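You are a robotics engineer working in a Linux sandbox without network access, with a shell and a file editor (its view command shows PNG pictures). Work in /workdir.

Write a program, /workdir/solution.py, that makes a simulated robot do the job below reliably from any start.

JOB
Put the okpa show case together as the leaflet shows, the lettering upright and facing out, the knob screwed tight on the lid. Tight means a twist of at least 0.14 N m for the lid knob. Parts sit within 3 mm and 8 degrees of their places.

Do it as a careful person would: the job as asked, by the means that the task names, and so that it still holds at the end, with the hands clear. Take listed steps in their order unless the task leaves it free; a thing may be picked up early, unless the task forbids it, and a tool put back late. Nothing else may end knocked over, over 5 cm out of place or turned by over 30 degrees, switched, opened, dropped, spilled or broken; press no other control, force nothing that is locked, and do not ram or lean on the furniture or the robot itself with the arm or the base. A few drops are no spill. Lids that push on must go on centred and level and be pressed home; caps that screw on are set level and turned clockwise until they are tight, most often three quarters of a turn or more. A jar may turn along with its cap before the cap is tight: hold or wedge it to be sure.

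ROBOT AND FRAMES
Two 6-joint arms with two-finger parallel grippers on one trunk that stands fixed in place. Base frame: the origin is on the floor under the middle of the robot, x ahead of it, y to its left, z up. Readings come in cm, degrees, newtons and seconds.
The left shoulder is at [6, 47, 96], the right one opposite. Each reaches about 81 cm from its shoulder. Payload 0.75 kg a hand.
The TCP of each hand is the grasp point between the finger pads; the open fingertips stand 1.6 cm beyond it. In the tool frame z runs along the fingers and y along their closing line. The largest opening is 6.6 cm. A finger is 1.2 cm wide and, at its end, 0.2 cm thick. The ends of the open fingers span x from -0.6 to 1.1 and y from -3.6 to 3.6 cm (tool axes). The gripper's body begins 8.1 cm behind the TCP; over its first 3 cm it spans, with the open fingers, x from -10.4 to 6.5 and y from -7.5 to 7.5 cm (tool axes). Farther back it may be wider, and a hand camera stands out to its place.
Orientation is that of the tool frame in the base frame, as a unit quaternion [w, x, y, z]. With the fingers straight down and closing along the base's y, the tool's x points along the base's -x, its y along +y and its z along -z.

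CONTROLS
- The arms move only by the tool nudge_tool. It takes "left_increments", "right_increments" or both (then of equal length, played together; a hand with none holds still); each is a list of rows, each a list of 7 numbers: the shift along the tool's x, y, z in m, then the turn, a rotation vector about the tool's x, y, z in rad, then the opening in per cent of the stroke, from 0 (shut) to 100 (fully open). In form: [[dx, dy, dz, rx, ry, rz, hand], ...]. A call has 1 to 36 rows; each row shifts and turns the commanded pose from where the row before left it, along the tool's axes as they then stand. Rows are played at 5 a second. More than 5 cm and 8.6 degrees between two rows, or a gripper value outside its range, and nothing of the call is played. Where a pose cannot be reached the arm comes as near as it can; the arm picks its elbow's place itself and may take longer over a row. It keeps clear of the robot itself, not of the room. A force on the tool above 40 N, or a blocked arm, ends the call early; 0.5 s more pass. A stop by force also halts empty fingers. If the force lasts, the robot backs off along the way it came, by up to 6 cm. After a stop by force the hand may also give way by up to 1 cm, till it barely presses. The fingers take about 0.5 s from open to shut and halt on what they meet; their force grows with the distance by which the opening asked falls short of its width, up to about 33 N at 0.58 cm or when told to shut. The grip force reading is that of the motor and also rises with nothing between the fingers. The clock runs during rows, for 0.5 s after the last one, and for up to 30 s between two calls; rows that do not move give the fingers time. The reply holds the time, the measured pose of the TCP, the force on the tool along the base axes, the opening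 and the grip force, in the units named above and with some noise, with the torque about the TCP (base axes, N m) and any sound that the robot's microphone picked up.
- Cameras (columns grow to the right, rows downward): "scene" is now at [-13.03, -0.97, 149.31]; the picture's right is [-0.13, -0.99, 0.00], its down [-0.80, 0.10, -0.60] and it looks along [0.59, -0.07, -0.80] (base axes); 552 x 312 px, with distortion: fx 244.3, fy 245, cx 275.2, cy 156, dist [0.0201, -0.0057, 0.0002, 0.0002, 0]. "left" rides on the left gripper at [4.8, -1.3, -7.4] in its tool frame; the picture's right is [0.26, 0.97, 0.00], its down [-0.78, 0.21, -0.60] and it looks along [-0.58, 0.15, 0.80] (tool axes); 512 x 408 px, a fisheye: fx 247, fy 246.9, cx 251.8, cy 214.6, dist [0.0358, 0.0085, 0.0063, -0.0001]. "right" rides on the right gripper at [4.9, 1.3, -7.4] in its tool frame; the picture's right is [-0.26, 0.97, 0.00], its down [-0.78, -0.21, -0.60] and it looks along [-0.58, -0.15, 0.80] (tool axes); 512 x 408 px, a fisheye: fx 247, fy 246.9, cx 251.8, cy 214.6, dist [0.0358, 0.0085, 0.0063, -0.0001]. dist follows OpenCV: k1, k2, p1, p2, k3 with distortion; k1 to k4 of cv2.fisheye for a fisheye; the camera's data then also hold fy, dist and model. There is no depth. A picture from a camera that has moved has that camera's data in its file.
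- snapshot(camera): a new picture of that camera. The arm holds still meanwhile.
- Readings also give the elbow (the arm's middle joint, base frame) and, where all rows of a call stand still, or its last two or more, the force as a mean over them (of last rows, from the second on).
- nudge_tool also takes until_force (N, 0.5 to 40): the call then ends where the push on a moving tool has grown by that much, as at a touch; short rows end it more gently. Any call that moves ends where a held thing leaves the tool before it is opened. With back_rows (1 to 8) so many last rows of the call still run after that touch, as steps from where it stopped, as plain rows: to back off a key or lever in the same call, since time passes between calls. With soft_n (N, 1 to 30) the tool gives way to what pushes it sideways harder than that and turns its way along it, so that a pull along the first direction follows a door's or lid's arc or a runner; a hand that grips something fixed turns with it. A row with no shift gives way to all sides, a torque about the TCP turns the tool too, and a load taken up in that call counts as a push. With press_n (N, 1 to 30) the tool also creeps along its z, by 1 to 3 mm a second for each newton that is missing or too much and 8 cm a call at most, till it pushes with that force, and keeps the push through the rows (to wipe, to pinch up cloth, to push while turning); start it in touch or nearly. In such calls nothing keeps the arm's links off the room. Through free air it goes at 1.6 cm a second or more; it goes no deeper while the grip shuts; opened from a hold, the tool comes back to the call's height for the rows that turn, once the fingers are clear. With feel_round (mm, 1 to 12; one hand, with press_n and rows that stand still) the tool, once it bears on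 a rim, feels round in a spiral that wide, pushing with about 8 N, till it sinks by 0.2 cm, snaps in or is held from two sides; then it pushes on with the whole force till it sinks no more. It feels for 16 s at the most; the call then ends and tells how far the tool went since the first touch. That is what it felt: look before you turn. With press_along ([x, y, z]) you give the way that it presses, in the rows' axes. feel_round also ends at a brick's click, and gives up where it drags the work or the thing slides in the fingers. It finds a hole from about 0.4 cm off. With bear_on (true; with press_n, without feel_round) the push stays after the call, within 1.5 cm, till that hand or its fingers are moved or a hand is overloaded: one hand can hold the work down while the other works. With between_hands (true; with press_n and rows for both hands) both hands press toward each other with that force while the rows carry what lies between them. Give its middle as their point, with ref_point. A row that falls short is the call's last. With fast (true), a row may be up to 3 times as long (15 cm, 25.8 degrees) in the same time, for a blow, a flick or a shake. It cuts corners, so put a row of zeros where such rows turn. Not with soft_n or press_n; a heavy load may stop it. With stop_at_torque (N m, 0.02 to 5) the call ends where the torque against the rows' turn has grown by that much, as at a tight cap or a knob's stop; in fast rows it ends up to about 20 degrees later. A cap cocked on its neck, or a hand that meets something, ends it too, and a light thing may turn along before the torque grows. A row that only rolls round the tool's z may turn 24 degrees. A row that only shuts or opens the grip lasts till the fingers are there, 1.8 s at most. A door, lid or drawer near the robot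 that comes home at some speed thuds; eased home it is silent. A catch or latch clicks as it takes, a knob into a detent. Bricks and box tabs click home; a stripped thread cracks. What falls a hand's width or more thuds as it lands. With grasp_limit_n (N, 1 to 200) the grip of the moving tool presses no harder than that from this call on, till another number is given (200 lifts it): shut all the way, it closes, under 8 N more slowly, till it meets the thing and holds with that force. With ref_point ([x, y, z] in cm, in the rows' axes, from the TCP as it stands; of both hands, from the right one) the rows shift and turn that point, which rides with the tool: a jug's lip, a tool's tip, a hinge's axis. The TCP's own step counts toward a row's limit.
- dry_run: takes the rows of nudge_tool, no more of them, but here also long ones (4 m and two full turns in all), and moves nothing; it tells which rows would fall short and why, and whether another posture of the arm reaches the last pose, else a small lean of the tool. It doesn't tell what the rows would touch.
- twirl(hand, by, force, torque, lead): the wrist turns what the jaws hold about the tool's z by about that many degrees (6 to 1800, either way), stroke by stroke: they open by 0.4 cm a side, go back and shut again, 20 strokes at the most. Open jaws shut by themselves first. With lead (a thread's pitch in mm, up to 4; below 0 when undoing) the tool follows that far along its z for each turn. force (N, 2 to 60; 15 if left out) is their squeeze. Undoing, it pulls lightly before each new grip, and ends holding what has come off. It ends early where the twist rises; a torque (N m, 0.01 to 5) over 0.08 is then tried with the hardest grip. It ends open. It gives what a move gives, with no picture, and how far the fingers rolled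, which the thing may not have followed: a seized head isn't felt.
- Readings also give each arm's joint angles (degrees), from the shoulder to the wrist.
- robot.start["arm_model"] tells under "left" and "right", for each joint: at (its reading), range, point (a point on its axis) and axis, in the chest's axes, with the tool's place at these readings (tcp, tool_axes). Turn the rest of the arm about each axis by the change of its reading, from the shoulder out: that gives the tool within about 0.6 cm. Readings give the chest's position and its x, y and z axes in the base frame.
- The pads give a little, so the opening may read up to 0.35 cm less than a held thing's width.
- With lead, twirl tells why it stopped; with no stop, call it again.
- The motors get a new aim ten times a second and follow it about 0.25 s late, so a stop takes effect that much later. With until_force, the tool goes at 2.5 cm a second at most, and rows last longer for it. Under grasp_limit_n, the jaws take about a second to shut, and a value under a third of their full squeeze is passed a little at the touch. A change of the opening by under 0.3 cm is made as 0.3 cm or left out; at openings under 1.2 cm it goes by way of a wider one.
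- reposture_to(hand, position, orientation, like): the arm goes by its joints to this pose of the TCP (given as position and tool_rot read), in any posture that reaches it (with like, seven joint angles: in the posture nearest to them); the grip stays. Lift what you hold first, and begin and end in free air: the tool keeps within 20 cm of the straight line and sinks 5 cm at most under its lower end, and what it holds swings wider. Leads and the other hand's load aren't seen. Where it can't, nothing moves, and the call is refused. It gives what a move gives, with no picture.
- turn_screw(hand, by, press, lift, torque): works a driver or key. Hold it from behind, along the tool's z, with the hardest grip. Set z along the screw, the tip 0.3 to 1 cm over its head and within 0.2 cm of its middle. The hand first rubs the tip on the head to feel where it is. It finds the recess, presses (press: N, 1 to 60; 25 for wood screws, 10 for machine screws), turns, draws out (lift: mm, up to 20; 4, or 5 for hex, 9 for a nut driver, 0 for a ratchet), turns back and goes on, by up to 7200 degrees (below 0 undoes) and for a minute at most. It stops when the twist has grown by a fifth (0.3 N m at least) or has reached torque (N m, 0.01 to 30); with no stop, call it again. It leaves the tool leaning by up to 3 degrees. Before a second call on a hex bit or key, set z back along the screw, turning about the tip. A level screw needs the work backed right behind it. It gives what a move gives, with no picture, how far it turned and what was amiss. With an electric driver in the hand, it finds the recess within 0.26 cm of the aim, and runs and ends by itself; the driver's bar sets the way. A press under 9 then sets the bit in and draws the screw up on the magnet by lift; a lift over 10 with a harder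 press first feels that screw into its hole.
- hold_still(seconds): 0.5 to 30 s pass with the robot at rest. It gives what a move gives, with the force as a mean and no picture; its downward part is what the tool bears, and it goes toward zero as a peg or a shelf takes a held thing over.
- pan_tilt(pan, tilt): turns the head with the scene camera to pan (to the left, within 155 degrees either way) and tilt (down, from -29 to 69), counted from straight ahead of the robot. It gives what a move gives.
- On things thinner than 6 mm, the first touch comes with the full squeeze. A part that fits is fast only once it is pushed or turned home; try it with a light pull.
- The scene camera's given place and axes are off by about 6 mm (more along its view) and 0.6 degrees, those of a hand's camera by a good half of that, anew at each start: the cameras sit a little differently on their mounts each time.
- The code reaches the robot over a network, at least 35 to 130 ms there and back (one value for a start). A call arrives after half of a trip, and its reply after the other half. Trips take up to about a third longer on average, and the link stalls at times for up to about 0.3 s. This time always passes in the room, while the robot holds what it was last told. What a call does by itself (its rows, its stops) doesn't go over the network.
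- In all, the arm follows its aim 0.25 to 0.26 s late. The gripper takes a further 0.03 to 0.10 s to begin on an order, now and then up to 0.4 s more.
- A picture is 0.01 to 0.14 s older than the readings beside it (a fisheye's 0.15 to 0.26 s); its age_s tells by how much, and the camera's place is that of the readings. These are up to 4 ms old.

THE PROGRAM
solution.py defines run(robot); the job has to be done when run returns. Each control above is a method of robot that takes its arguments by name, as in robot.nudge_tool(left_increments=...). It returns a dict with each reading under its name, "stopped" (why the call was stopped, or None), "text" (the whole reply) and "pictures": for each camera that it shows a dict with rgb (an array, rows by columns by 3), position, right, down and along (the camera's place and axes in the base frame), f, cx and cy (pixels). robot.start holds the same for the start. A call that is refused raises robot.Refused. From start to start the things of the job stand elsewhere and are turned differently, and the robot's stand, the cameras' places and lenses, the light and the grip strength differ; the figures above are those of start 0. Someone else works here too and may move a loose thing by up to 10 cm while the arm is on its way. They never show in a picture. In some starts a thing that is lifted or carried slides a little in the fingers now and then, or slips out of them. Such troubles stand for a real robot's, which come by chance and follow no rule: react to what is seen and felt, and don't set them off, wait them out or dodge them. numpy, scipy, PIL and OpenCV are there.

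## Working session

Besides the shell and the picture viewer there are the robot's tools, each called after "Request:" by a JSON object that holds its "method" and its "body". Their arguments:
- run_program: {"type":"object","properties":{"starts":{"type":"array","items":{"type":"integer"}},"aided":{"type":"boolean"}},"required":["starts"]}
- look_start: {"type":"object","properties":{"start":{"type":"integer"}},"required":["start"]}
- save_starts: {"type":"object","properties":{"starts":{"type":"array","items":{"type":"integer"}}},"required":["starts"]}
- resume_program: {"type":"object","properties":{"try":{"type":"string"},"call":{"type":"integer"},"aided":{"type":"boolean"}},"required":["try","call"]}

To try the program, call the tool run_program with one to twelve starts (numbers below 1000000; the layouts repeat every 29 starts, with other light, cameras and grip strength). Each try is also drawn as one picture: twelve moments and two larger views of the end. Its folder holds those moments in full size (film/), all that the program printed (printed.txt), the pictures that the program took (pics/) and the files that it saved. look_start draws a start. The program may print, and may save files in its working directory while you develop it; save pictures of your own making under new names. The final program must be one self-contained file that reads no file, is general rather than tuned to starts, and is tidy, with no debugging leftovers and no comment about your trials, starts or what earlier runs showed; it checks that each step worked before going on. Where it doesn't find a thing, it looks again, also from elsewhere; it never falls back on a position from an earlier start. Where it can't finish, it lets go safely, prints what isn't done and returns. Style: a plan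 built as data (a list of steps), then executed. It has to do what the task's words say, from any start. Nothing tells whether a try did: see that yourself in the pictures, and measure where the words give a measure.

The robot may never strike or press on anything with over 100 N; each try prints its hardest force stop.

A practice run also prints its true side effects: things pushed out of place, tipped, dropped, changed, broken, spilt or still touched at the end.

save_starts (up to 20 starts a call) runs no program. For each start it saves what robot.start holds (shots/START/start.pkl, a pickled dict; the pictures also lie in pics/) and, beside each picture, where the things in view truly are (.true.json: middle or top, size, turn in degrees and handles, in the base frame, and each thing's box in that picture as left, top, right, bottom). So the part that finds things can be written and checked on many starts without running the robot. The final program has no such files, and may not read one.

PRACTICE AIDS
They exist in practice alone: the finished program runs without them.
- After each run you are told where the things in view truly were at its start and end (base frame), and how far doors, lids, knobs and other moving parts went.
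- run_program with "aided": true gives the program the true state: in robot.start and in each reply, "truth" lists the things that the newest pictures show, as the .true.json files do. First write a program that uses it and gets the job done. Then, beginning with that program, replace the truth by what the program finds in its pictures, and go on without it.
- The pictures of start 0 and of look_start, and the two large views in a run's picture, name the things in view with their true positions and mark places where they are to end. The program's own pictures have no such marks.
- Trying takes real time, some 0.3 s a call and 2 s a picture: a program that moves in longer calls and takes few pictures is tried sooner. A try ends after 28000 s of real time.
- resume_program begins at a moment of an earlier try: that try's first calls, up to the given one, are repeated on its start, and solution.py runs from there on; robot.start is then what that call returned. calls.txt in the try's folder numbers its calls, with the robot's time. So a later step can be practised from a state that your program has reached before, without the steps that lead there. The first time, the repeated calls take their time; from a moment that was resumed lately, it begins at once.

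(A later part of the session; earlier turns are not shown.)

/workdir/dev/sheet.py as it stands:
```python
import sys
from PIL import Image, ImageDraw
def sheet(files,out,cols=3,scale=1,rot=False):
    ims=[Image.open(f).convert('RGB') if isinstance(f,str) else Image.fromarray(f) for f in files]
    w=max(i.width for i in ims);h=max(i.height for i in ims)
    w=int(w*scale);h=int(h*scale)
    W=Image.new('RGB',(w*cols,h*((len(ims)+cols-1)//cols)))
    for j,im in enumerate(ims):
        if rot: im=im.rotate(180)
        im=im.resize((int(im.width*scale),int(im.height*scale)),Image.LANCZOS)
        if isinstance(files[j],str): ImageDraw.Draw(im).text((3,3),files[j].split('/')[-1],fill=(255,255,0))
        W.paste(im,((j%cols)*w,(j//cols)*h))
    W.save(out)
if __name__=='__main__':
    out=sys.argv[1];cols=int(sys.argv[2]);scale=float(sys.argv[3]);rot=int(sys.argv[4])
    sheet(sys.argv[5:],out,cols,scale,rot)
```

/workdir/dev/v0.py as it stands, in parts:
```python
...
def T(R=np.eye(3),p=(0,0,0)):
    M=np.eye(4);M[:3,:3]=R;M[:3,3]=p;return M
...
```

```bash
cd /workdir; sed -n 49,60p runs/005_start0/printed.txt | cut -c1-220; cat > dev/ls.py <<'EOF'
import sys,pickle; sys.path.insert(0,'dev')
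from sheet import sheet
log=[e for e in pickle.load(open(sys.argv[1]+'/log.pkl','rb')) if 'cam' in e]
print([(i,e['tag'],e['cam']) for i,e in enumerate(log)])
idx=[int(a) for a in sys.argv[4:]]
sheet([log[i]['o']['pictures'][log[i]['cam']]['rgb'][::(1 if log[i]['cam']=='scene' else -1),::(1 if log[i]['cam']=='scene' else -1)].copy() for i in idx],'pics/a.png',int(sys.argv[2]),float(sys.argv[3]))
EOF
python3 dev/ls.py runs/005_start0 3 1 0 1 2 3 4 5 6 7 16 17 18 19
```

```text
l cmd [46.  6. 92.] d [ 0.06  0.47 -1.17] rot [ 1.6 -0.  -0.2] None t 65.1 F [-4.8, 5.6, -0.3] g 6.61 0.2 
l cmd [38. 12. 85.] d [ 0.21  0.68 -1.43] rot [ 2.   0.4 -0.1] None t 66.8 F [2.2, -2.3, -1.4] g 6.61 0.1 
l cmd [38. 12. 79.] d [0.48 0.61 1.42] rot [5.3 3.4 0.1] None t 68.1 F [-0.6, -0.1, 0.4] g 6.61 0.0 
l cmd [ 40.  15. 100.] d [ 1.22 -1.36  0.8 ] rot [ 5.6  3.9 -0.7] None t 70.8 F [-4.1, 3.8, -1.0] g 6.61 0.1 
l cmd [60. 30. 95.] d [ 0.84 -0.93  0.65] rot [5.3 4.8 0.1] None t 73.2 F [-7.1, 1.9, -2.1] g 6.61 0.0 
l cmd [60.5 30.  93. ] d [ 0.44 -1.06  1.31] rot [ 5.2 -2.2 -0.6] None t 74.6 F [-5.0, 1.5, -0.8] g 6.61 0.1 
l cmd [60.5 30.  93. ] d [ 0.56 -1.08  1.64] rot [ 4.9 -2.6 -0. ] None t 78.0 F [-2.5, 1.0, 0.1] g 6.61 0.0 
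l cmd [60.5 30.  93. ] d [ 0.4  -0.99  0.82] rot [ 5.5 -1.4 -1.3] None t 81.4 F [0.0, -0.1, 0.0] g 6.61 0.1 
l cmd [43.  43.7 90. ] d [ 1.07 -0.92  1.63] rot [ 4.6 -2.3 -0.6] None t 83.8 F [3.3, -1.3, -1.3] g 6.61 0.1 
l cmd [43.4 43.7 77.2] d [1.78 0.15 2.7 ] rot [ 4.4 -3.2 -0.2] None t 85.5 F [1.3, -0.6, 1.7] g 6.61 0.0 
l cmd [43.4 43.7 77.2] d [1.78 0.17 2.6 ] rot [ 4.4 -3.1 -0.2] None t 87.1 F [-0.1, -0.5, 1.0] g 0.0 25.4 
l cmd [43.4 43.7 98. ] d [ 0.28 -1.    1.26] rot [ 4.8 -1.5  0. ] None t 90.6 F [0.2, 0.8, -0.9] g 0.0 25.7 
[(0, 'socket', 'left'), (1, 'socket', 'left'), (2, 'socket', 'left'), (3, 'socket', 'left'), (4, 'side', 'left'), (5, 'post', 'left'), (6, 'post', 'left'), (7, 'post', 'left'), (8, 'frame', 'left'), (9, 'frame', 'left'), (10, 'frame', 'left'), (11, 'frame', 'left'), (12, 'frame', 'scene'), (13, 'frame', 'scene'), (14, 'under', 'right'), (15, 'under', 'right'), (16, 'under', 'right'), (17, 'lid', 'right'), (18, 'lid', 'right'), (19, 'lid', 'right'), (20, 'lid', 'right'), (21, 'lid', 'right'), (22, 'lid', 'scene'), (23, 'lid', 'scene'), (24, 'lid', 'left')]
```

View /workdir/pics/a.png

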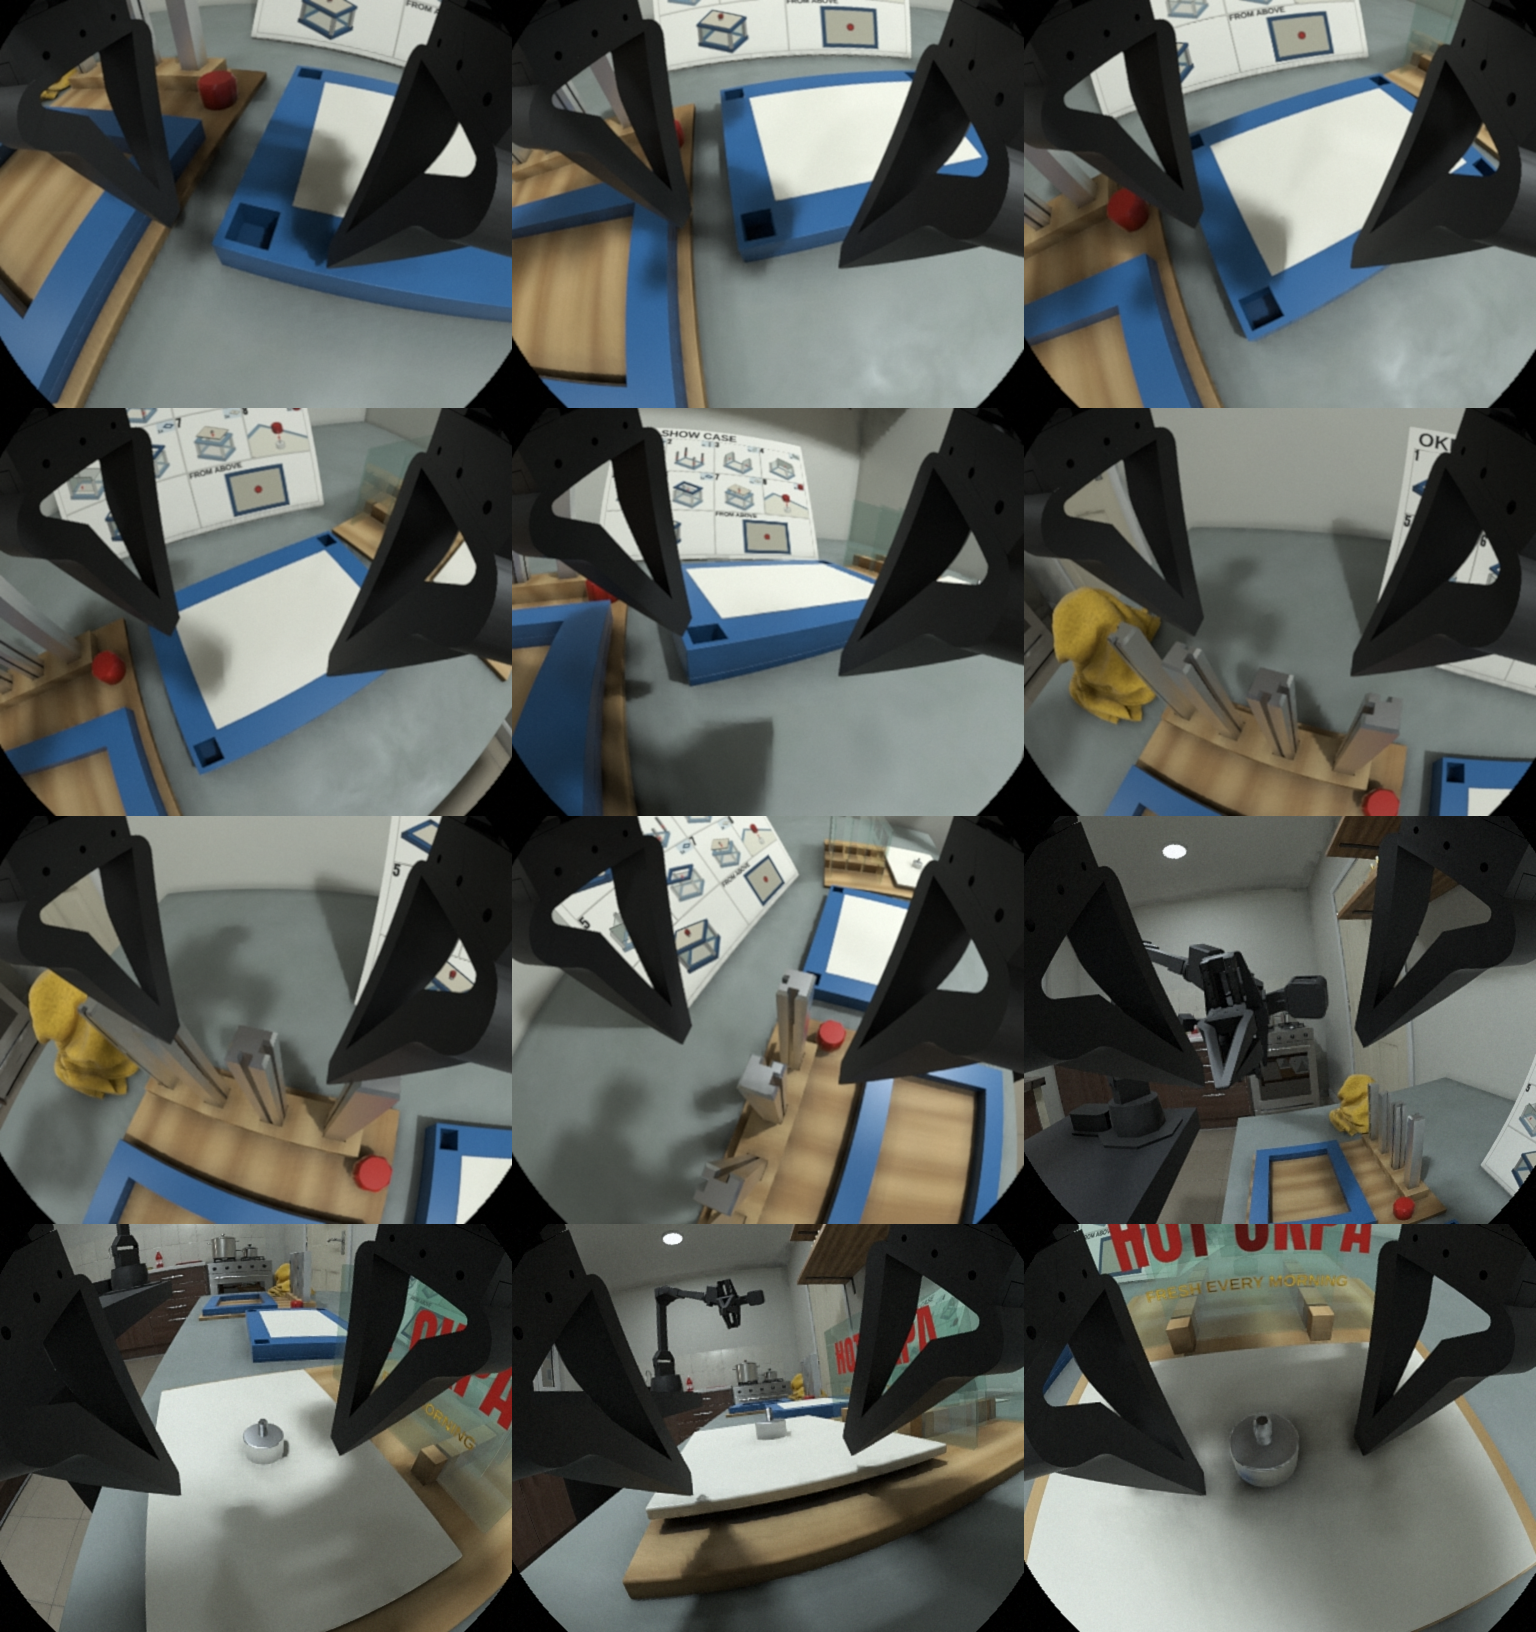

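```bash
cd /workdir; cat > dev/a2.py <<'EOF'
import sys; sys.path.insert(0,'dev')
from v0 import *
log=pickle.load(open('runs/005_start0/log.pkl','rb'))
for e in log:
    if e['tag']=='move' and abs(e['o']['t']-68.1)<.2: print(e['o']['text'][:900]); print([k for k in e['o']])
np.set_printoptions(precision=3,suppress=True,linewidth=150)
# own kinematics
def Ra(ax,d): return Rot.from_euler(ax,d,degrees=True).as_matrix()
def fk(q,s):
    R=Ra('z',-s*q[0])@Ra('y',q[1]);p=np.array([6,47*s,96.])+R@[6,0,30]
    R=R@Ra('y',q[2]-90);p=p+R@[30,0,0]
    R=R@Ra('x',-s*q[3])@Ra('y',q[4])@Ra('x',-s*q[5]);p=p+R@[20,0,0]
    return T(R@np.array([[0,0,1],[0,1,0],[-1,0,0]]).T.T@np.eye(3),p)
for i in range(4):
  s=pickle.load(open(f'shots/{i}/start.pkl','rb'))
  for h,sg in(('left',1),('right',-1)):
    m=s['arm_model'][h];q=np.array(m['at'])[[0,1,3,4,5,6]];M=fk(q,sg)
    print(h,M[:3,3]-[0,0,96]-m['tcp'],np.degrees(Rot.from_matrix(M[:3,:3].T@np.array(m['tool_axes']).T).as_rotvec()), np.array(s[h+'_position'])-M[:3,3], s['chest position'])
for e in log[::9]:
    if e['tag']=='move':
        h=e['hand'];o=e['o'];q=np.array(o[h+'_joint angles'])[[0,1,3,4,5,6]];M=fk(q,1 if h=='left' else -1)
        w=o[h+'_tool_rot'];print(h,q,M[:3,3]-o[h+'_position'],np.degrees(Rot.from_matrix(M[:3,:3].T@Rot.from_quat(w[1:]+w[:1]).as_matrix()).as_rotvec()))
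EOF
python3 dev/a2.py
```

```text
t: 68.1
left_position: [38.48, 12.61, 80.42]
left_tool_rot: [0.273, 0.369, 0.883, -0.101]
left_contact_force: [-0.6, -0.1, 0.4]
left_ft_torque: [0.07, 0.06, -0.02]
left_opening: 6.61
left_gripper_force: 0.0
left_joint angles: [47.8, 24.6, 0.0, 117.7, -34.9, 4.9, 36.4]
left_elbow: [18.01, 33.68, 120.79]
left hand out of reach, approached as far as the arm can: row 3 (row 3: the arm can't take that pose from this posture; short by 1.8 cm and 6.0 degrees)
right_position: [23.68, -66.8, 104.47]
right_tool_rot: [-0.009, 0.0, 1.0, 0.008]
right_contact_force: [-0.5, 0.4, -0.4]
right_ft_torque: [0.02, -0.02, 0.01]
right_opening: 6.61
right_gripper_force: 0.0
right_joint angles: [-48.1, -16.7, 0.0, 110.6, -0.2, 87.5, -48.1]
right_elbow: [4.01, -44.82, 126.39]
left joints allow a turn about the tool's z of: [220.0, -150.0]
chest position: [0.02, -0.01, 95.98]
chest axes: [[1.0, 0.0, 0.0], [0.0, 1.
['stopped', 'text', 't', 'left_position', 'left_tool_rot', 'left_contact_force', 'left_ft_torque', 'left_opening', 'left_gripper_force', 'left_joint angles', 'left_elbow', 'left hand out of reach, approached as far as the arm can', 'right_position', 'right_tool_rot', 'right_contact_force', 'right_ft_torque', 'right_opening', 'right_gripper_force', 'right_joint angles', 'right_elbow', "left joints allow a turn about the tool's z of", 'chest position', 'chest axes', 'head pan, tilt', 'truth', 'pictures']
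left [ 0.029  0.027 -0.027] [-0.003 -0.051 -0.038] [-0.019  0.003  0.037] [0.02, -0.01, 95.98]
right [ 0.024 -0.033 -0.006] [-0.006 -0.04   0.047] [-0.024  0.033  0.016] [0.02, -0.01, 95.98]
left [ 0.01  -0.029 -0.06 ] [ 0.003 -0.049 -0.047] [-0.03   0.039  0.06 ] [0.01, -0.0, 96.01]
right [ 0.023  0.026 -0.026] [ 0.004 -0.045  0.041] [ 0.007 -0.016  0.026] [0.01, -0.0, 96.01]
left [ 0.026  0.023 -0.031] [-0.009 -0.054 -0.043] [-0.046 -0.003  0.031] [0.01, -0.01, 96.0]
right [ 0.027  0.036 -0.033] [-0.003 -0.045  0.039] [-0.017 -0.016  0.033] [0.01, -0.01, 96.0]
left [ 0.007 -0.03  -0.065] [ 0.005 -0.053 -0.049] [0.013 0.04  0.065] [0.0, -0.0, 95.99]
right [ 0.025  0.027 -0.027] [-0.005 -0.046  0.047] [-0.005 -0.017  0.027] [0.0, -0.0, 95.99]
left [23.8 -1.7 94.9 -0.7 87.8 23.5] [ 0.038 -0.024 -0.045] [ 0.01  -0.063  0.01 ]
left [41.6 39.2 60.1 -0.9 82.4 41.6] [-0.032 -0.045 -0.131] [-0.038 -0.105 -0.134]
left [41.4 37.2 64.1 -0.9 80.9 41.6] [ 0.037 -0.03  -0.043] [-0.056 -0.03   0.04 ]
left [41.7 37.3 61.3 -1.  83.1 41.8] [ 0.032  0.022 -0.086] [ 0.038 -0.15  -0.037]
left [43.4 39.8 57.9 -1.1 83.6 43.1] [-0.045 -0.06  -0.083] [-0.033 -0.083 -0.093]
left [21.  43.6 43.4 -8.6 85.4 20.6] [ 0.027  0.062 -0.093] [ 0.075 -0.071  0.045]
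left [  7.   23.3 112.2  -7.2  42.1   9. ] [ 0.049  0.026 -0.026] [ 0.08  -0.038 -0.034]
right [   6.8   16.1  122.    27.6   43.5 -104. ] [ 0.037 -0.005 -0.056] [ 0.076 -0.044  0.074]
right [ 27.5   1.1 112.6  -1.   68.3  20.9] [0.02  0.041 0.006] [ 0.062 -0.067 -0.008]
```

```bash
cd /workdir; cat >> dev/v0.py <<'EOF'
def Ra(ax,d): return Rot.from_euler(ax,d,degrees=True).as_matrix()
TOOL=np.array([[0,0,1.],[0,1,0],[-1,0,0]])
def fk(q,s):
    R=Ra('z',-s*q[0])@Ra('y',q[1]);p=np.array([6,47*s,96.])+R@[6,0,30]
    R=R@Ra('y',q[2]-90);p=p+R@[30,0,0]
    R=R@Ra('x',-s*q[3])@Ra('y',q[4])@Ra('x',-s*q[5]);p=p+R@[20,0,0]
    return T(R@TOOL,p)
def ik(M,s):
    w=M[:3,3]-20*M[:3,2]-[6,47*s,96];h=np.degrees(np.arctan2(w[1],w[0]));r=np.hypot(w[0],w[1]);d=np.hypot(r,w[2]);a=np.hypot(6,30)
    al=np.degrees(np.arccos(np.clip((a*a+d*d-900)/(2*a*d),-1,1)));be=np.degrees(np.arccos(np.clip((a*a+900-d*d)/(60*a),-1,1)))
    off=np.degrees(np.arctan2(6,30));q1=90-np.degrees(np.arctan2(w[2],r))-al-off;q2=180-be+off
    R=(Ra('z',h)@Ra('y',q1+q2-90)).T@M[:3,:3]@TOOL.T
    e=Rot.from_matrix(R).as_euler('XYX',degrees=True)
    return np.array([-s*h,q1,q2,-s*e[0],e[1],-s*e[2]])
def pose(o,h):
    w=o[h+'_tool_rot'];return T(Rot.from_quat(list(w[1:])+[w[0]]).as_matrix(),o[h+'_position'])
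np.set_printoptions(precision=2,suppress=True,linewidth=170)
EOF
cat > dev/a2.py <<'EOF'
import sys; sys.path.insert(0,'dev')
from v0 import *
log=pickle.load(open('runs/005_start0/log.pkl','rb'))
prev={}
for e in log:
    if e['tag']=='move':
        h=e['hand'];o=e['o'];s=1 if h=='left' else -1
        if h=='left' and o['t']>67: continue
        qc=ik(T(e['cR'],e['cp']),s);qm=ik(pose(o,h),s);q=np.array(o[h+'_joint angles'])[[0,1,3,4,5,6]]
        print(h[0],'dcmd',qc-prev.get(h,qc),'lag',qm-qc, 'q',q.round())
        prev[h]=qc
EOF
python3 dev/a2.py
```

```text
l dcmd [0. 0. 0. 0. 0. 0.] lag [ 0.17  0.17  0.69 -0.72  0.08 -0.14] q [24. -2. 95. -1. 88. 24.]
l dcmd [ 18.28  38.69 -32.39   0.    -6.29  18.28] lag [ 0.14  0.45  0.56 -0.98  0.48  0.07] q [42. 37. 62. -1. 82. 42.]
l dcmd [-0.15  0.36 -0.63  0.    0.28 -0.15] lag [ 0.25  0.47  0.55 -0.9   0.39  0.16] q [42. 38. 62. -1. 82. 42.]
l dcmd [-0.14  0.36 -0.64 -0.    0.28 -0.14] lag [ 0.37  0.47  0.52 -0.9   0.43  0.27] q [42. 38. 61. -1. 82. 42.]
l dcmd [-0.14  0.37 -0.65  0.    0.29 -0.14] lag [ 0.37  0.55  0.48 -0.9   0.38  0.49] q [42. 38. 60. -1. 83. 42.]
l dcmd [-0.14  0.37 -0.66  0.    0.29 -0.14] lag [ 0.41  0.38  0.85 -0.9   0.19  0.53] q [42. 39. 60. -1. 83. 42.]
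l dcmd [-0.14  0.38 -0.67  0.    0.3  -0.14] lag [ 0.38  0.48  0.68 -0.9   0.25  0.5 ] q [42. 39. 59. -1. 83. 42.]
l dcmd [ 0.14 -0.38  0.67  0.   -0.3   0.14] lag [ 0.23  0.91 -0.1  -0.9   0.59  0.35] q [42. 39. 59. -1. 83. 42.]
l dcmd [ 0.14 -0.37  0.66 -0.   -0.29  0.14] lag [ 0.08  1.31 -0.41 -0.9   0.51  0.2 ] q [42. 39. 60. -1. 83. 42.]
l dcmd [ 0.14 -0.37  0.65  0.   -0.29  0.14] lag [-0.04  1.67 -0.55 -1.    0.52  0.11] q [42. 39. 60. -1. 82. 42.]
l dcmd [ 0.14 -0.36  0.64  0.   -0.28  0.14] lag [-0.21  1.99 -0.29 -0.93  0.19 -0.06] q [42. 39. 61. -1. 82. 42.]
l dcmd [ 0.15 -0.36  0.63  0.   -0.28  0.15] lag [-0.33  2.29 -0.46 -0.95  0.39 -0.06] q [42. 39. 61. -1. 82. 42.]
l dcmd [-0.16 -0.32  0.56  0.   -0.24 -0.16] lag [-0.15  2.01 -0.03 -0.95  0.24  0.01] q [42. 38. 62. -1. 81. 42.]
l dcmd [-0.16 -0.31  0.55  0.   -0.24 -0.16] lag [-0.01  2.04 -0.17 -0.96  0.35  0.15] q [42. 38. 63. -1. 81. 42.]
l dcmd [-0.16 -0.31  0.55 -0.   -0.24 -0.16] lag [ 0.17  1.94  0.04 -0.95  0.08  0.33] q [42. 38. 63. -1. 81. 42.]
l dcmd [-0.17 -0.31  0.54  0.   -0.23 -0.17] lag [ 0.32  1.83  0.27 -0.95 -0.05  0.49] q [42. 37. 64. -1. 80. 42.]
l dcmd [-0.17 -0.3   0.53  0.   -0.23 -0.17] lag [ 0.34  2.04 -0.02 -0.88  0.11  0.51] q [41. 37. 64. -1. 80. 42.]
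l dcmd [ 0.17  0.3  -0.53  0.    0.23  0.17] lag [ 0.17  1.69  0.61 -0.97  0.08  0.35] q [41. 37. 65. -1. 81. 42.]
l dcmd [ 0.17  0.31 -0.54 -0.    0.23  0.17] lag [ 0.01  1.33  0.69 -0.96  0.19  0.18] q [41. 37. 64. -1. 81. 42.]
l dcmd [ 0.16  0.31 -0.55  0.    0.24  0.16] lag [-0.18  0.99  1.15 -0.95 -0.09 -0.02] q [41. 37. 64. -1. 81. 42.]
l dcmd [ 0.16  0.31 -0.55  0.    0.24  0.16] lag [-0.32  0.77  0.73 -1.01  0.14 -0.15] q [41. 37. 63. -1. 81. 42.]
l dcmd [ 0.16  0.32 -0.56 -0.    0.24  0.16] lag [-0.25  0.45  0.95 -0.99  0.09 -0.09] q [42. 37. 63. -1. 82. 42.]
l dcmd [ 0.   -0.07 -0.26 -0.    0.33  0.  ] lag [-0.27  0.54  0.86 -0.99  0.08 -0.11] q [42. 37. 62. -1. 82. 42.]
l dcmd [ 0.   -0.07 -0.26  0.    0.33  0.  ] lag [-0.27  0.55  1.03 -0.99 -0.1  -0.12] q [42. 37. 62. -1. 82. 42.]
l dcmd [ 0.   -0.07 -0.27 -0.    0.34 -0.  ] lag [-0.26  0.64  0.89 -0.99 -0.05 -0.11] q [42. 37. 62. -1. 82. 42.]
l dcmd [ 0.   -0.06 -0.27  0.    0.34  0.  ] lag [-0.23  0.72  0.62 -0.99  0.15 -0.1 ] q [42. 37. 61. -1. 83. 42.]
l dcmd [ 0.   -0.06 -0.28  0.    0.34  0.  ] lag [-0.19  0.76  0.92 -1.07 -0.12 -0.05] q [42. 37. 61. -1. 83. 42.]
l dcmd [ 0.    0.06  0.28  0.   -0.34  0.  ] lag [-0.14  0.7   0.63 -1.07  0.23  0.01] q [42. 37. 61. -1. 83. 42.]
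l dcmd [ 0.    0.06  0.27 -0.   -0.34  0.  ] lag [-0.2   0.65  0.35 -0.89  0.25 -0.08] q [42. 37. 61. -1. 83. 42.]
l dcmd [ 0.    0.07  0.27  0.   -0.34  0.  ] lag [-0.16  0.6   0.07 -0.95  0.17 -0.03] q [42. 37. 61. -1. 82. 42.]
l dcmd [ 0.    0.07  0.26 -0.   -0.33 -0.  ] lag [-0.07  0.6  -0.18 -1.1   0.25  0.09] q [42. 37. 61. -1. 82. 42.]
l dcmd [ 0.    0.07  0.26  0.   -0.33  0.  ] lag [-0.13  0.5  -0.13 -1.02  0.22  0.02] q [42. 37. 62. -1. 82. 42.]
l dcmd [-0.85 -1.16  1.24 -0.   -0.08 -0.85] lag [ 0.26  1.64  0.07 -1.02  0.09  0.54] q [41. 37. 63. -1. 82. 41.]
l dcmd [ 0.85  1.16 -1.24  0.    0.08  0.85] lag [ 0.05  0.8   0.9  -1.15 -0.22  0.13] q [42. 38. 63. -1. 81. 42.]
l dcmd [-0.64 -1.01  5.67  0.   -4.66 -0.64] lag [ 0.29  1.86  0.07 -1.04  0.04  0.43] q [42. 38. 68. -1. 77. 42.]
l dcmd [ 0.48  1.03 -5.7   0.    4.68  0.48] lag [ 0.12  0.71  0.98 -1.23 -0.29  0.09] q [42. 38. 63. -1. 81. 42.]
l dcmd [ 1.55  2.69 -5.16 -0.    2.48  1.55] lag [ 0.05  0.32  1.22 -1.18 -0.27 -0.15] q [43. 40. 58. -1. 84. 43.]
l dcmd [-1.7  -2.67  5.13  0.   -2.46 -1.7 ] lag [ 0.11  1.61  0.84 -1.01 -0.64  0.29] q [42. 38. 62. -1. 81. 42.]
l dcmd [-0.99 -0.57  2.63  0.   -2.06 -0.99] lag [ 0.14  1.7   0.53 -1.04 -0.43  0.47] q [41. 38. 65. -1. 79. 41.]
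l dcmd [ 0.84  0.59 -2.67  0.    2.07  0.84] lag [ 0.22  1.04  1.12 -1.17 -0.53  0.19] q [42. 38. 63. -1. 81. 42.]
l dcmd [-1.62  2.9  -8.79 -0.    5.89 -1.62] lag [ 0.29  0.13  1.72 -1.15 -0.72  0.37] q [40. 40. 54. -1. 87. 40.]
l dcmd [ 1.47 -2.88  8.76  0.   -5.88  1.47] lag [ 0.19  1.33  0.62 -1.15 -0.64  0.16] q [42. 38. 62. -1. 81. 42.]
l dcmd [  2.12   5.75  14.77   0.   -20.52   2.12] lag [-0.35  0.35  0.21 -1.12 -0.42  0.09] q [43. 43. 76. -1. 60. 44.]
l dcmd [  1.59  -7.64   2.56  -0.     5.08 -28.41] lag [-0.06  1.74  0.27 -1.47 -0.43  1.02] q [45. 37. 79. -1. 66. 16.]
l dcmd [ -2.23  10.38 -19.15  -0.     8.77 -17.23] lag [ 0.27  0.06  1.65 -1.17 -0.8   0.58] q [43. 46. 61. -1. 74. -2.]
l dcmd [  2.94   6.89 -26.52   0.    19.63   2.94] lag [ 0.03  0.11  2.03 -1.15 -1.04 -0.21] q [46. 52. 35. -1. 93.  0.]
l dcmd [  2.29 -30.72  71.9   -1.87 -61.14   3.67] lag [-0.38  1.72  0.05 -1.56 -0.05  0.52] q [ 48.  23. 105.  -3.  33.   5.]
r dcmd [0. 0. 0. 0. 0. 0.] lag [ 0.36  0.52  0.82 -1.01 -0.11  0.91] q [ 36. -12. 106.  -1.  87. -54.]
r dcmd [  4.64  13.72   1.45  58.79 -39.72 -27.96] lag [-0.    0.36 -0.2  -2.3  -0.35  1.02] q [ 40.   2. 106.  56.  47. -82.]
r dcmd [  8.64   8.86 -17.5   -9.34  -1.76  16.49] lag [ 0.24  0.7   0.66 -1.85 -0.24  0.78] q [ 49.  11.  90.  48.  45. -65.]
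r dcmd [ -4.78  12.47 -22.24  -3.69  10.12   5.17] lag [ 0.43  0.16  1.42 -1.22 -0.36  0.14] q [ 44.  23.  68.  44.  55. -61.]
r dcmd [ -8.5  -35.04  38.29 -45.76  31.36   6.3 ] lag [ 0.67  1.16 -0.4  -0.6   0.07  0.7 ] q [ 36. -11. 105.  -1.  87. -54.]
r dcmd [-28.34  28.67  16.33  29.61 -43.56 -50.33] lag [-0.18 -0.4   0.42 -1.93  0.06  1.04] q [   7.   16.  122.   28.   44. -104.]
r dcmd [-25.39  16.24  -3.46  24.57  20.29 -43.92] lag [-0.23 -0.08 -0.12 -0.96 -0.41  0.7 ] q [ -19.   33.  118.   53.   63. -148.]
r dcmd [ 36.34 -25.3   -5.53 -54.18  -3.68 166.86] lag [-0.41 -0.04  0.9  -0.72 -0.54 -0.04] q [ 18.   7. 114.  -1.  59.  18.]
r dcmd [  6.6   18.05   1.27  -0.   -19.32  -0.4 ] lag [-0.72 -0.6   0.81 -1.31  0.12  0.74] q [ 24.  25. 115.  -1.  41.  18.]
r dcmd [0. 0. 0. 0. 0. 0.] lag [-0.23 -0.23  0.27 -1.01 -0.16  0.66] q [ 24.  25. 114.  -1.  41.  18.]
r dcmd [  3.09 -25.42  -2.37   0.    27.79   3.09] lag [-0.12  1.11  1.1  -1.09 -0.24  0.3 ] q [ 28.   1. 113.  -1.  68.  21.]
r dcmd [ -13.94   19.39   18.42  106.8    23.28 -170.9 ] lag [-0.58  0.06  0.48 -1.04 -1.2   0.27] q [  13.   19.  130.  106.   90. -150.]
r dcmd [ 3.24 -6.12 12.36  2.66  0.52 -6.4 ] lag [-0.63  1.39 -0.43 -1.34 -1.02 -0.16] q [  16.   15.  142.  108.   91. -157.]
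```

```bash
cd /workdir; cat > dev/x_base.py <<'EOF'
import numpy as np, pickle, time
from scipy.spatial.transform import Rotation as Rot
np.set_printoptions(precision=2,suppress=True,linewidth=170)
def T(R=np.eye(3),p=(0,0,0)):
    M=np.eye(4);M[:3,:3]=R;M[:3,3]=p;return M
def inv(M): return T(M[:3,:3].T,-M[:3,:3].T@M[:3,3])
def Ra(ax,d): return Rot.from_euler(ax,d,degrees=True).as_matrix()
TOOL=np.array([[0,0,1.],[0,1,0],[-1,0,0]])
DOWN=np.diag([-1.,1,-1])
def ori(az,tilt,roll=0): return Ra('z',az)@Ra('y',-tilt)@DOWN@Ra('z',roll)
def fk(q,s):
    R=Ra('z',-s*q[0])@Ra('y',q[1]);p=np.array([6,47*s,96.])+R@[6,0,30]
    R=R@Ra('y',q[2]-90);p=p+R@[30,0,0]
    R=R@Ra('x',-s*q[3])@Ra('y',q[4])@Ra('x',-s*q[5]);p=p+R@[20,0,0]
    return T(R@TOOL,p)
def ik(M,s):
    w=M[:3,3]-20*M[:3,2]-[6,47*s,96];h=np.degrees(np.arctan2(w[1],w[0]));r=np.hypot(w[0],w[1]);d=np.hypot(r,w[2]);a=np.hypot(6,30)
    assert d<60.2,(M,d)
    al=np.degrees(np.arccos(np.clip((a*a+d*d-900)/(2*a*d),-1,1)));be=np.degrees(np.arccos(np.clip((a*a+900-d*d)/(60*a),-1,1)))
    off=np.degrees(np.arctan2(6,30));q1=90-np.degrees(np.arctan2(w[2],r))-al-off;q2=180-be+off
    R=(Ra('z',h)@Ra('y',q1+q2-90)).T@M[:3,:3]@TOOL.T
    e=Rot.from_matrix(R).as_euler('XYX',degrees=True)
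    return np.array([-s*h,q1,q2,-s*e[0],e[1],-s*e[2]])
def pose(o,h):
    w=o[h+'_tool_rot'];return T(Rot.from_quat(list(w[1:])+[w[0]]).as_matrix(),o[h+'_position'])
LOG=[]
class Arm:
    def __init__(s,robot,h):
        s.r=robot;s.h=h;s.s=1 if h=='left' else -1;s.read(robot.start);s.C=T(DOWN,s.M[:3,3]+[0,0,.8]);s.g=100
    def read(s,o):
        s.o=o;s.M=pose(o,s.h)
    def row(s,M):
        D=inv(s.C)@M;s.C=M.copy()
        return [*map(float,D[:3,3]/100),*map(float,Rot.from_matrix(D[:3,:3]).as_rotvec()),float(s.g)]
    def rows(s,M,step=3.,ang=7.):
        A=s.C.copy();rv=Rot.from_matrix(A[:3,:3].T@M[:3,:3]).as_rotvec();d=M[:3,3]-A[:3,3]
        n=int(max(1,np.ceil(np.linalg.norm(d)/step),np.ceil(np.degrees(np.linalg.norm(rv))/ang)))
        return [s.row(T(A[:3,:3]@Rot.from_rotvec(rv*i/n).as_matrix(),A[:3,3]+d*i/n)) for i in range(1,n+1)]
    def play(s,rows,quiet=False,tag='move',**k):
        for i in range(0,len(rows),36):
            o=s.r.nudge_tool(**{s.h+'_increments':rows[i:i+36]},**k);s.read(o)
            odd=[l for l in o['text'].split('\n') if not l.startswith(('t:','left_','right_','chest','head')) and 'allow a turn' not in l]
            if odd: print('  !!',odd)
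        LOG.append(dict(tag=tag,hand=s.h,C=s.C.copy(),o=o))
        if not quiet: print(s.h[0],'cmd',s.C[:3,3],'d',s.M[:3,3]-s.C[:3,3],'t',o['t'],'F',o[s.h+'_contact_force'],'g',o[s.h+'_opening'],o[s.h+'_gripper_force'])
        if o['stopped']: s.C=s.M.copy()
        return o
    def go(s,p,R=None,g=None,step=3.,**k):
        M=T(s.C[:3,:3] if R is None else R,p);ik(M,s.s)
        if g is not None:s.g=g
        return s.play(s.rows(M,step),**k)
    def jgo(s,p,R,**k):
        a=ik(s.C,s.s);b=ik(T(R,p),s.s);n=int(np.abs(b-a).sum()/7)+1
        return s.play([s.row(fk(a+(b-a)*i/n,s.s)) for i in range(1,n+1)],**k)
    def dq(s,d,**k):
        return s.play([s.row(fk(ik(s.C,s.s)+d,s.s))],**k)
    def grip(s,g,**k):
        s.g=g;return s.play([[0,0,0,0,0,0,g]]*2,**k)
    def snap(s,tag):
        o=s.r.snapshot(camera=s.h);LOG.append(dict(tag=tag,cam=s.h,o=o,read=s.o));return o
def snap(robot,cam,tag):
    o=robot.snapshot(camera=cam)
    LOG.append(dict(tag=tag,cam=cam,o=o))
    return o
def run(robot):
    try: main(robot)
    finally: pickle.dump(LOG,open('log.pkl','wb'))
EOF
cat > dev/x3.py <<'EOF'
def main(robot):
    L=Arm(robot,'left');R=Arm(robot,'right')
    P=np.array([t for t in robot.start['truth'] if 'plinth' in t['name']][0]['centre'])
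    R.jgo([25,-55,105],DOWN,quiet=True)
    L.jgo([38,33,105],DOWN,quiet=True)
    L.go([38,12,90],ori(-45,0),quiet=True)
    for j in range(6):
        w=[.5,1.2,.8,.8,.6,.6][j];d=np.eye(6)[j]
        L.dq(d*2*w,quiet=True,tag='big')
        L.snap('step')
        n=int(2*w/.15)+8
        for i in range(n):
            L.dq(-d*.15,quiet=True,tag=f'j{j}')
            if i in (n-9,n-5,n-1): L.snap('step')
        L.dq(d*(n*.15-2*w),quiet=True,tag='big')
    for A in (L,R):
        s=A.s;rs=np.random.RandomState(3+s);k=0
        A.jgo([33,s*25,100],ori(-s*40,0),quiet=True)
        while k<18:
            az=rs.uniform(-170,60)*s;tilt=rs.uniform(-30,35)
            Rm=ori(az,tilt);look=Rm@[-.58,.15*s,.8]
            if look[2]>-.45: continue
            dist=rs.uniform(20,30)
            c=P+[*rs.uniform(-5,5,2),1]-look*dist;p=c-Rm@[4.8,-1.3*s,-7.4]
            if p[2]<86 or (abs(p[1]-P[1])>10 and p[2]<95 and p[0]>40) or p[0]>58: continue
            try: q=ik(T(Rm,p),s)
            except AssertionError: continue
            if abs(q[3])>100 or abs(q[5])>160 or not 25<q[4]<120 or q[2]<25: continue
            A.jgo(p,Rm,quiet=True);A.snap('cal');k+=1
        A.jgo([36,P[1]+s*4,90],ori(-s*30,0),quiet=True)
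        for g in (100,66,33,0): A.grip(g);A.snap('finger')
        A.grip(100)
        A.jgo([33,s*25,105],ori(-s*40,0),quiet=True)
        A.jgo([25,s*55,105],DOWN,quiet=True)
EOF
cat dev/x_base.py dev/x3.py > solution.py
```

```text
(no output)
```

Request:
{"method": "run_program", "body": {"starts": [2], "aided": true}}

```text
start 2: the program ran to its end; ended at 345 s after 245 calls; force stops 0; side effects: none; picture: runs/006_start2/film.png
truly, at the start (base frame, cm): show case plinth middle [37.9, 4.2, 75.3], turned 85.0 degrees; corner post middle [56.8, 45.1, 82.6], turned 91.0 degrees; corner post middle [56.9, 39.1, 82.6], turned -89.0 degrees; corner post middle [57.1, 33.1, 82.6], turned -179.0 degrees; corner post middle [57.2, 27.1, 82.6], turned 1.0 degrees; top frame middle [39.0, 34.1, 75.8], turned -89.0 degrees; lettered pane middle [46.1, -25.5, 81.2], turned -90.0 degrees; short pane middle [49.8, -25.5, 81.2], turned -90.0 degrees; short pane middle [53.5, -25.5, 81.2], turned -90.0 degrees; long plain pane middle [57.2, -25.5, 81.2], turned -90.0 degrees; show case lid middle [34.7, -25.5, 76.8], turned -90.0 degrees; lid knob middle [52.9, 31.9, 76.1], turned -90.0 degrees; pane board middle [42.5, -25.5, 75.5], turned -90.0 degrees; yellow t-shirt middle [60.0, 64.4, 77.5], its own corners (two of the hem, then the upper outer ends) [[59.5, 56.4, 74.2], [57.7, 63.9, 74.1], [69.8, 66.1, 74.1], [52.7, 58.4, 74.3]], the middle of its top edge [65.2, 73.6, 74.2], 17% lying open
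truly, at the end (base frame, cm): show case plinth middle [37.9, 4.2, 75.3], turned 85.0 degrees; corner post middle [56.8, 45.1, 82.6], turned 91.0 degrees; corner post middle [56.9, 39.1, 82.6], turned -89.0 degrees; corner post middle [57.1, 33.1, 82.6], turned -179.0 degrees; corner post middle [57.2, 27.1, 82.6], turned 1.0 degrees; top frame middle [39.0, 34.1, 75.8], turned -89.0 degrees; lettered pane middle [46.1, -25.5, 81.2], turned -90.0 degrees; short pane middle [49.8, -25.5, 81.2], turned -90.0 degrees; short pane middle [53.5, -25.5, 81.2], turned -90.0 degrees; long plain pane middle [57.2, -25.5, 81.2], turned -90.0 degrees; show case lid middle [34.7, -25.5, 76.8], turned -90.0 degrees; lid knob middle [52.9, 31.9, 76.1], turned -90.0 degrees; post board middle [44.5, 34.3, 75.3], turned -89.0 degrees
l cmd [36.   8.2 90. ] d [ 0.05  0.16 -1.95] t 220.9 F [2.9, -4.3, -0.5] g 6.61 0.0
l cmd [36.   8.2 90. ] d [ 0.05  0.17 -1.94] t 222.2 F [2.7, -2.8, -0.1] g 4.4 0.0
l cmd [36.   8.2 90. ] d [ 0.05  0.18 -1.93] t 223.5 F [2.0, -2.5, -0.4] g 2.21 0.1
l cmd [36.   8.2 90. ] d [ 0.05  0.19 -1.92] t 224.8 F [2.3, -2.8, -0.9] g 0.0 21.7
l cmd [36.   8.2 90. ] d [ 0.02  0.18 -1.87] t 226.2 F [2.4, -3.9, -0.6] g 6.61 0.0
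r cmd [36.   0.2 90. ] d [-0.23 -0.19 -0.9 ] t 330.1 F [-3.5, -4.8, -0.4] g 6.61 0.0
r cmd [36.   0.2 90. ] d [-0.25 -0.23 -0.94] t 331.4 F [-3.1, -4.7, 0.5] g 4.4 0.1
r cmd [36.   0.2 90. ] d [-0.17 -0.14 -0.96] t 332.7 F [-0.6, -1.9, 0.0] g 2.21 0.0
r cmd [36.   0.2 90. ] d [-0.24 -0.23 -0.99] t 333.9 F [-3.3, -4.7, -0.5] g 0.0 22.0
r cmd [36.   0.2 90. ] d [-0.17 -0.11 -0.97] t 335.4 F [0.5, 0.4, 1.3] g 6.61 0.0
```

```bash
cd /workdir; cat > dev/a2.py <<'EOF'
import sys,glob; sys.path.insert(0,'dev')
from v0 import *
log=pickle.load(open(sorted(glob.glob('runs/*'))[-1]+'/log.pkl','rb'))
for j in range(6):
    E=[e for e in log if e['tag']==f'j{j}']
    Q=np.array([ik(pose(e['o'],'left'),1) for e in E]);C=np.array([ik(e['C'],1) for e in E])
    P=np.array([e['o']['left_position'] for e in E])
    print(j,'dq',np.diff(Q[:,j]));print('   dp mm',np.linalg.norm(np.diff(P,axis=0),axis=1)*10);print('   lag',(Q-C)[[0,-1]].ravel())
EOF
python3 dev/a2.py
```

```text
0 dq [ 0.04 -0.02 -0.02 -0.06 -0.05 -0.23 -0.04 -0.04 -0.16 -0.17 -0.08 -0.34 -0.07]
   dp mm [0.52 0.75 0.24 0.5  0.46 1.92 0.36 0.37 1.5  1.44 0.65 2.83 0.95]
   lag [-0.75  1.35 -0.53  0.5   0.47 -0.35 -0.04  1.39 -0.22  0.44  0.03 -0.34]
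1 dq [ 0.02  0.    0.07 -0.02  0.06 -0.07  0.02 -0.08  0.01  0.01 -0.05 -0.06 -0.01 -0.14 -0.33  0.   -0.18 -0.18 -0.1  -0.44 -0.02 -0.22  0.07]
   dp mm [1.22 0.   0.51 1.78 0.42 0.35 0.1  0.82 0.42 1.52 0.6  1.22 1.34 1.1  2.94 0.67 1.19 2.25 0.83 3.26 0.3  1.15 0.52]
   lag [-0.35  0.83 -0.17  0.45  0.19 -0.07 -0.36  2.65 -0.46  0.49  0.56 -0.09]
2 dq [-0.04 -0.03  0.04 -0.15 -0.24 -0.16  0.09 -0.11 -0.1  -0.18  0.05 -0.11 -0.37  0.05 -0.15 -0.52 -0.3 ]
   dp mm [0.57 0.85 0.14 0.92 0.95 0.85 2.35 0.   0.64 0.88 0.95 0.75 1.64 1.44 0.93 3.04 1.82]
   lag [-0.35  1.37 -0.82  0.36  0.37 -0.03 -0.36  1.56 -0.48  0.42  0.59 -0.05]
3 dq [-0.01 -0.   -0.    0.   -0.22 -0.22 -0.42 -0.    0.   -0.11 -0.11 -0.32 -0.23 -0.   -0.   -0.54 -0.05]
   dp mm [1.15 0.51 0.52 0.14 0.64 0.44 2.22 0.14 0.   0.17 0.78 1.34 1.02 0.22 0.1  1.79 0.  ]
   lag [-0.37  1.59 -0.93  0.37  0.32 -0.17 -0.38  1.62 -0.58  0.67  0.28 -0.41]
4 dq [-0.02 -0.15 -0.01  0.01 -0.32 -0.12  0.03 -0.45  0.    0.   -0.85  0.08 -0.02  0.21 -0.49]
   dp mm [0.1  0.46 0.1  0.1  2.03 0.14 0.24 1.51 0.   0.   2.44 0.57 0.14 0.24 1.86]
   lag [-0.41  1.63 -0.55  0.47 -0.06 -0.38 -0.46  1.72 -0.34  0.54  0.1  -0.31]
5 dq [ 0.   -0.01  0.08  0.   -0.01 -0.11 -0.33  0.05 -0.22 -0.21  0.    0.    0.   -0.68  0.13]
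   dp mm [0.   0.1  0.28 0.17 0.22 0.1  0.   0.3  1.59 1.3  0.1  0.   0.   0.71 1.2 ]
   lag [-0.49  1.73 -0.32  0.66  0.2  -0.96 -0.48  1.62  0.    0.59 -0.11 -0.03]
```

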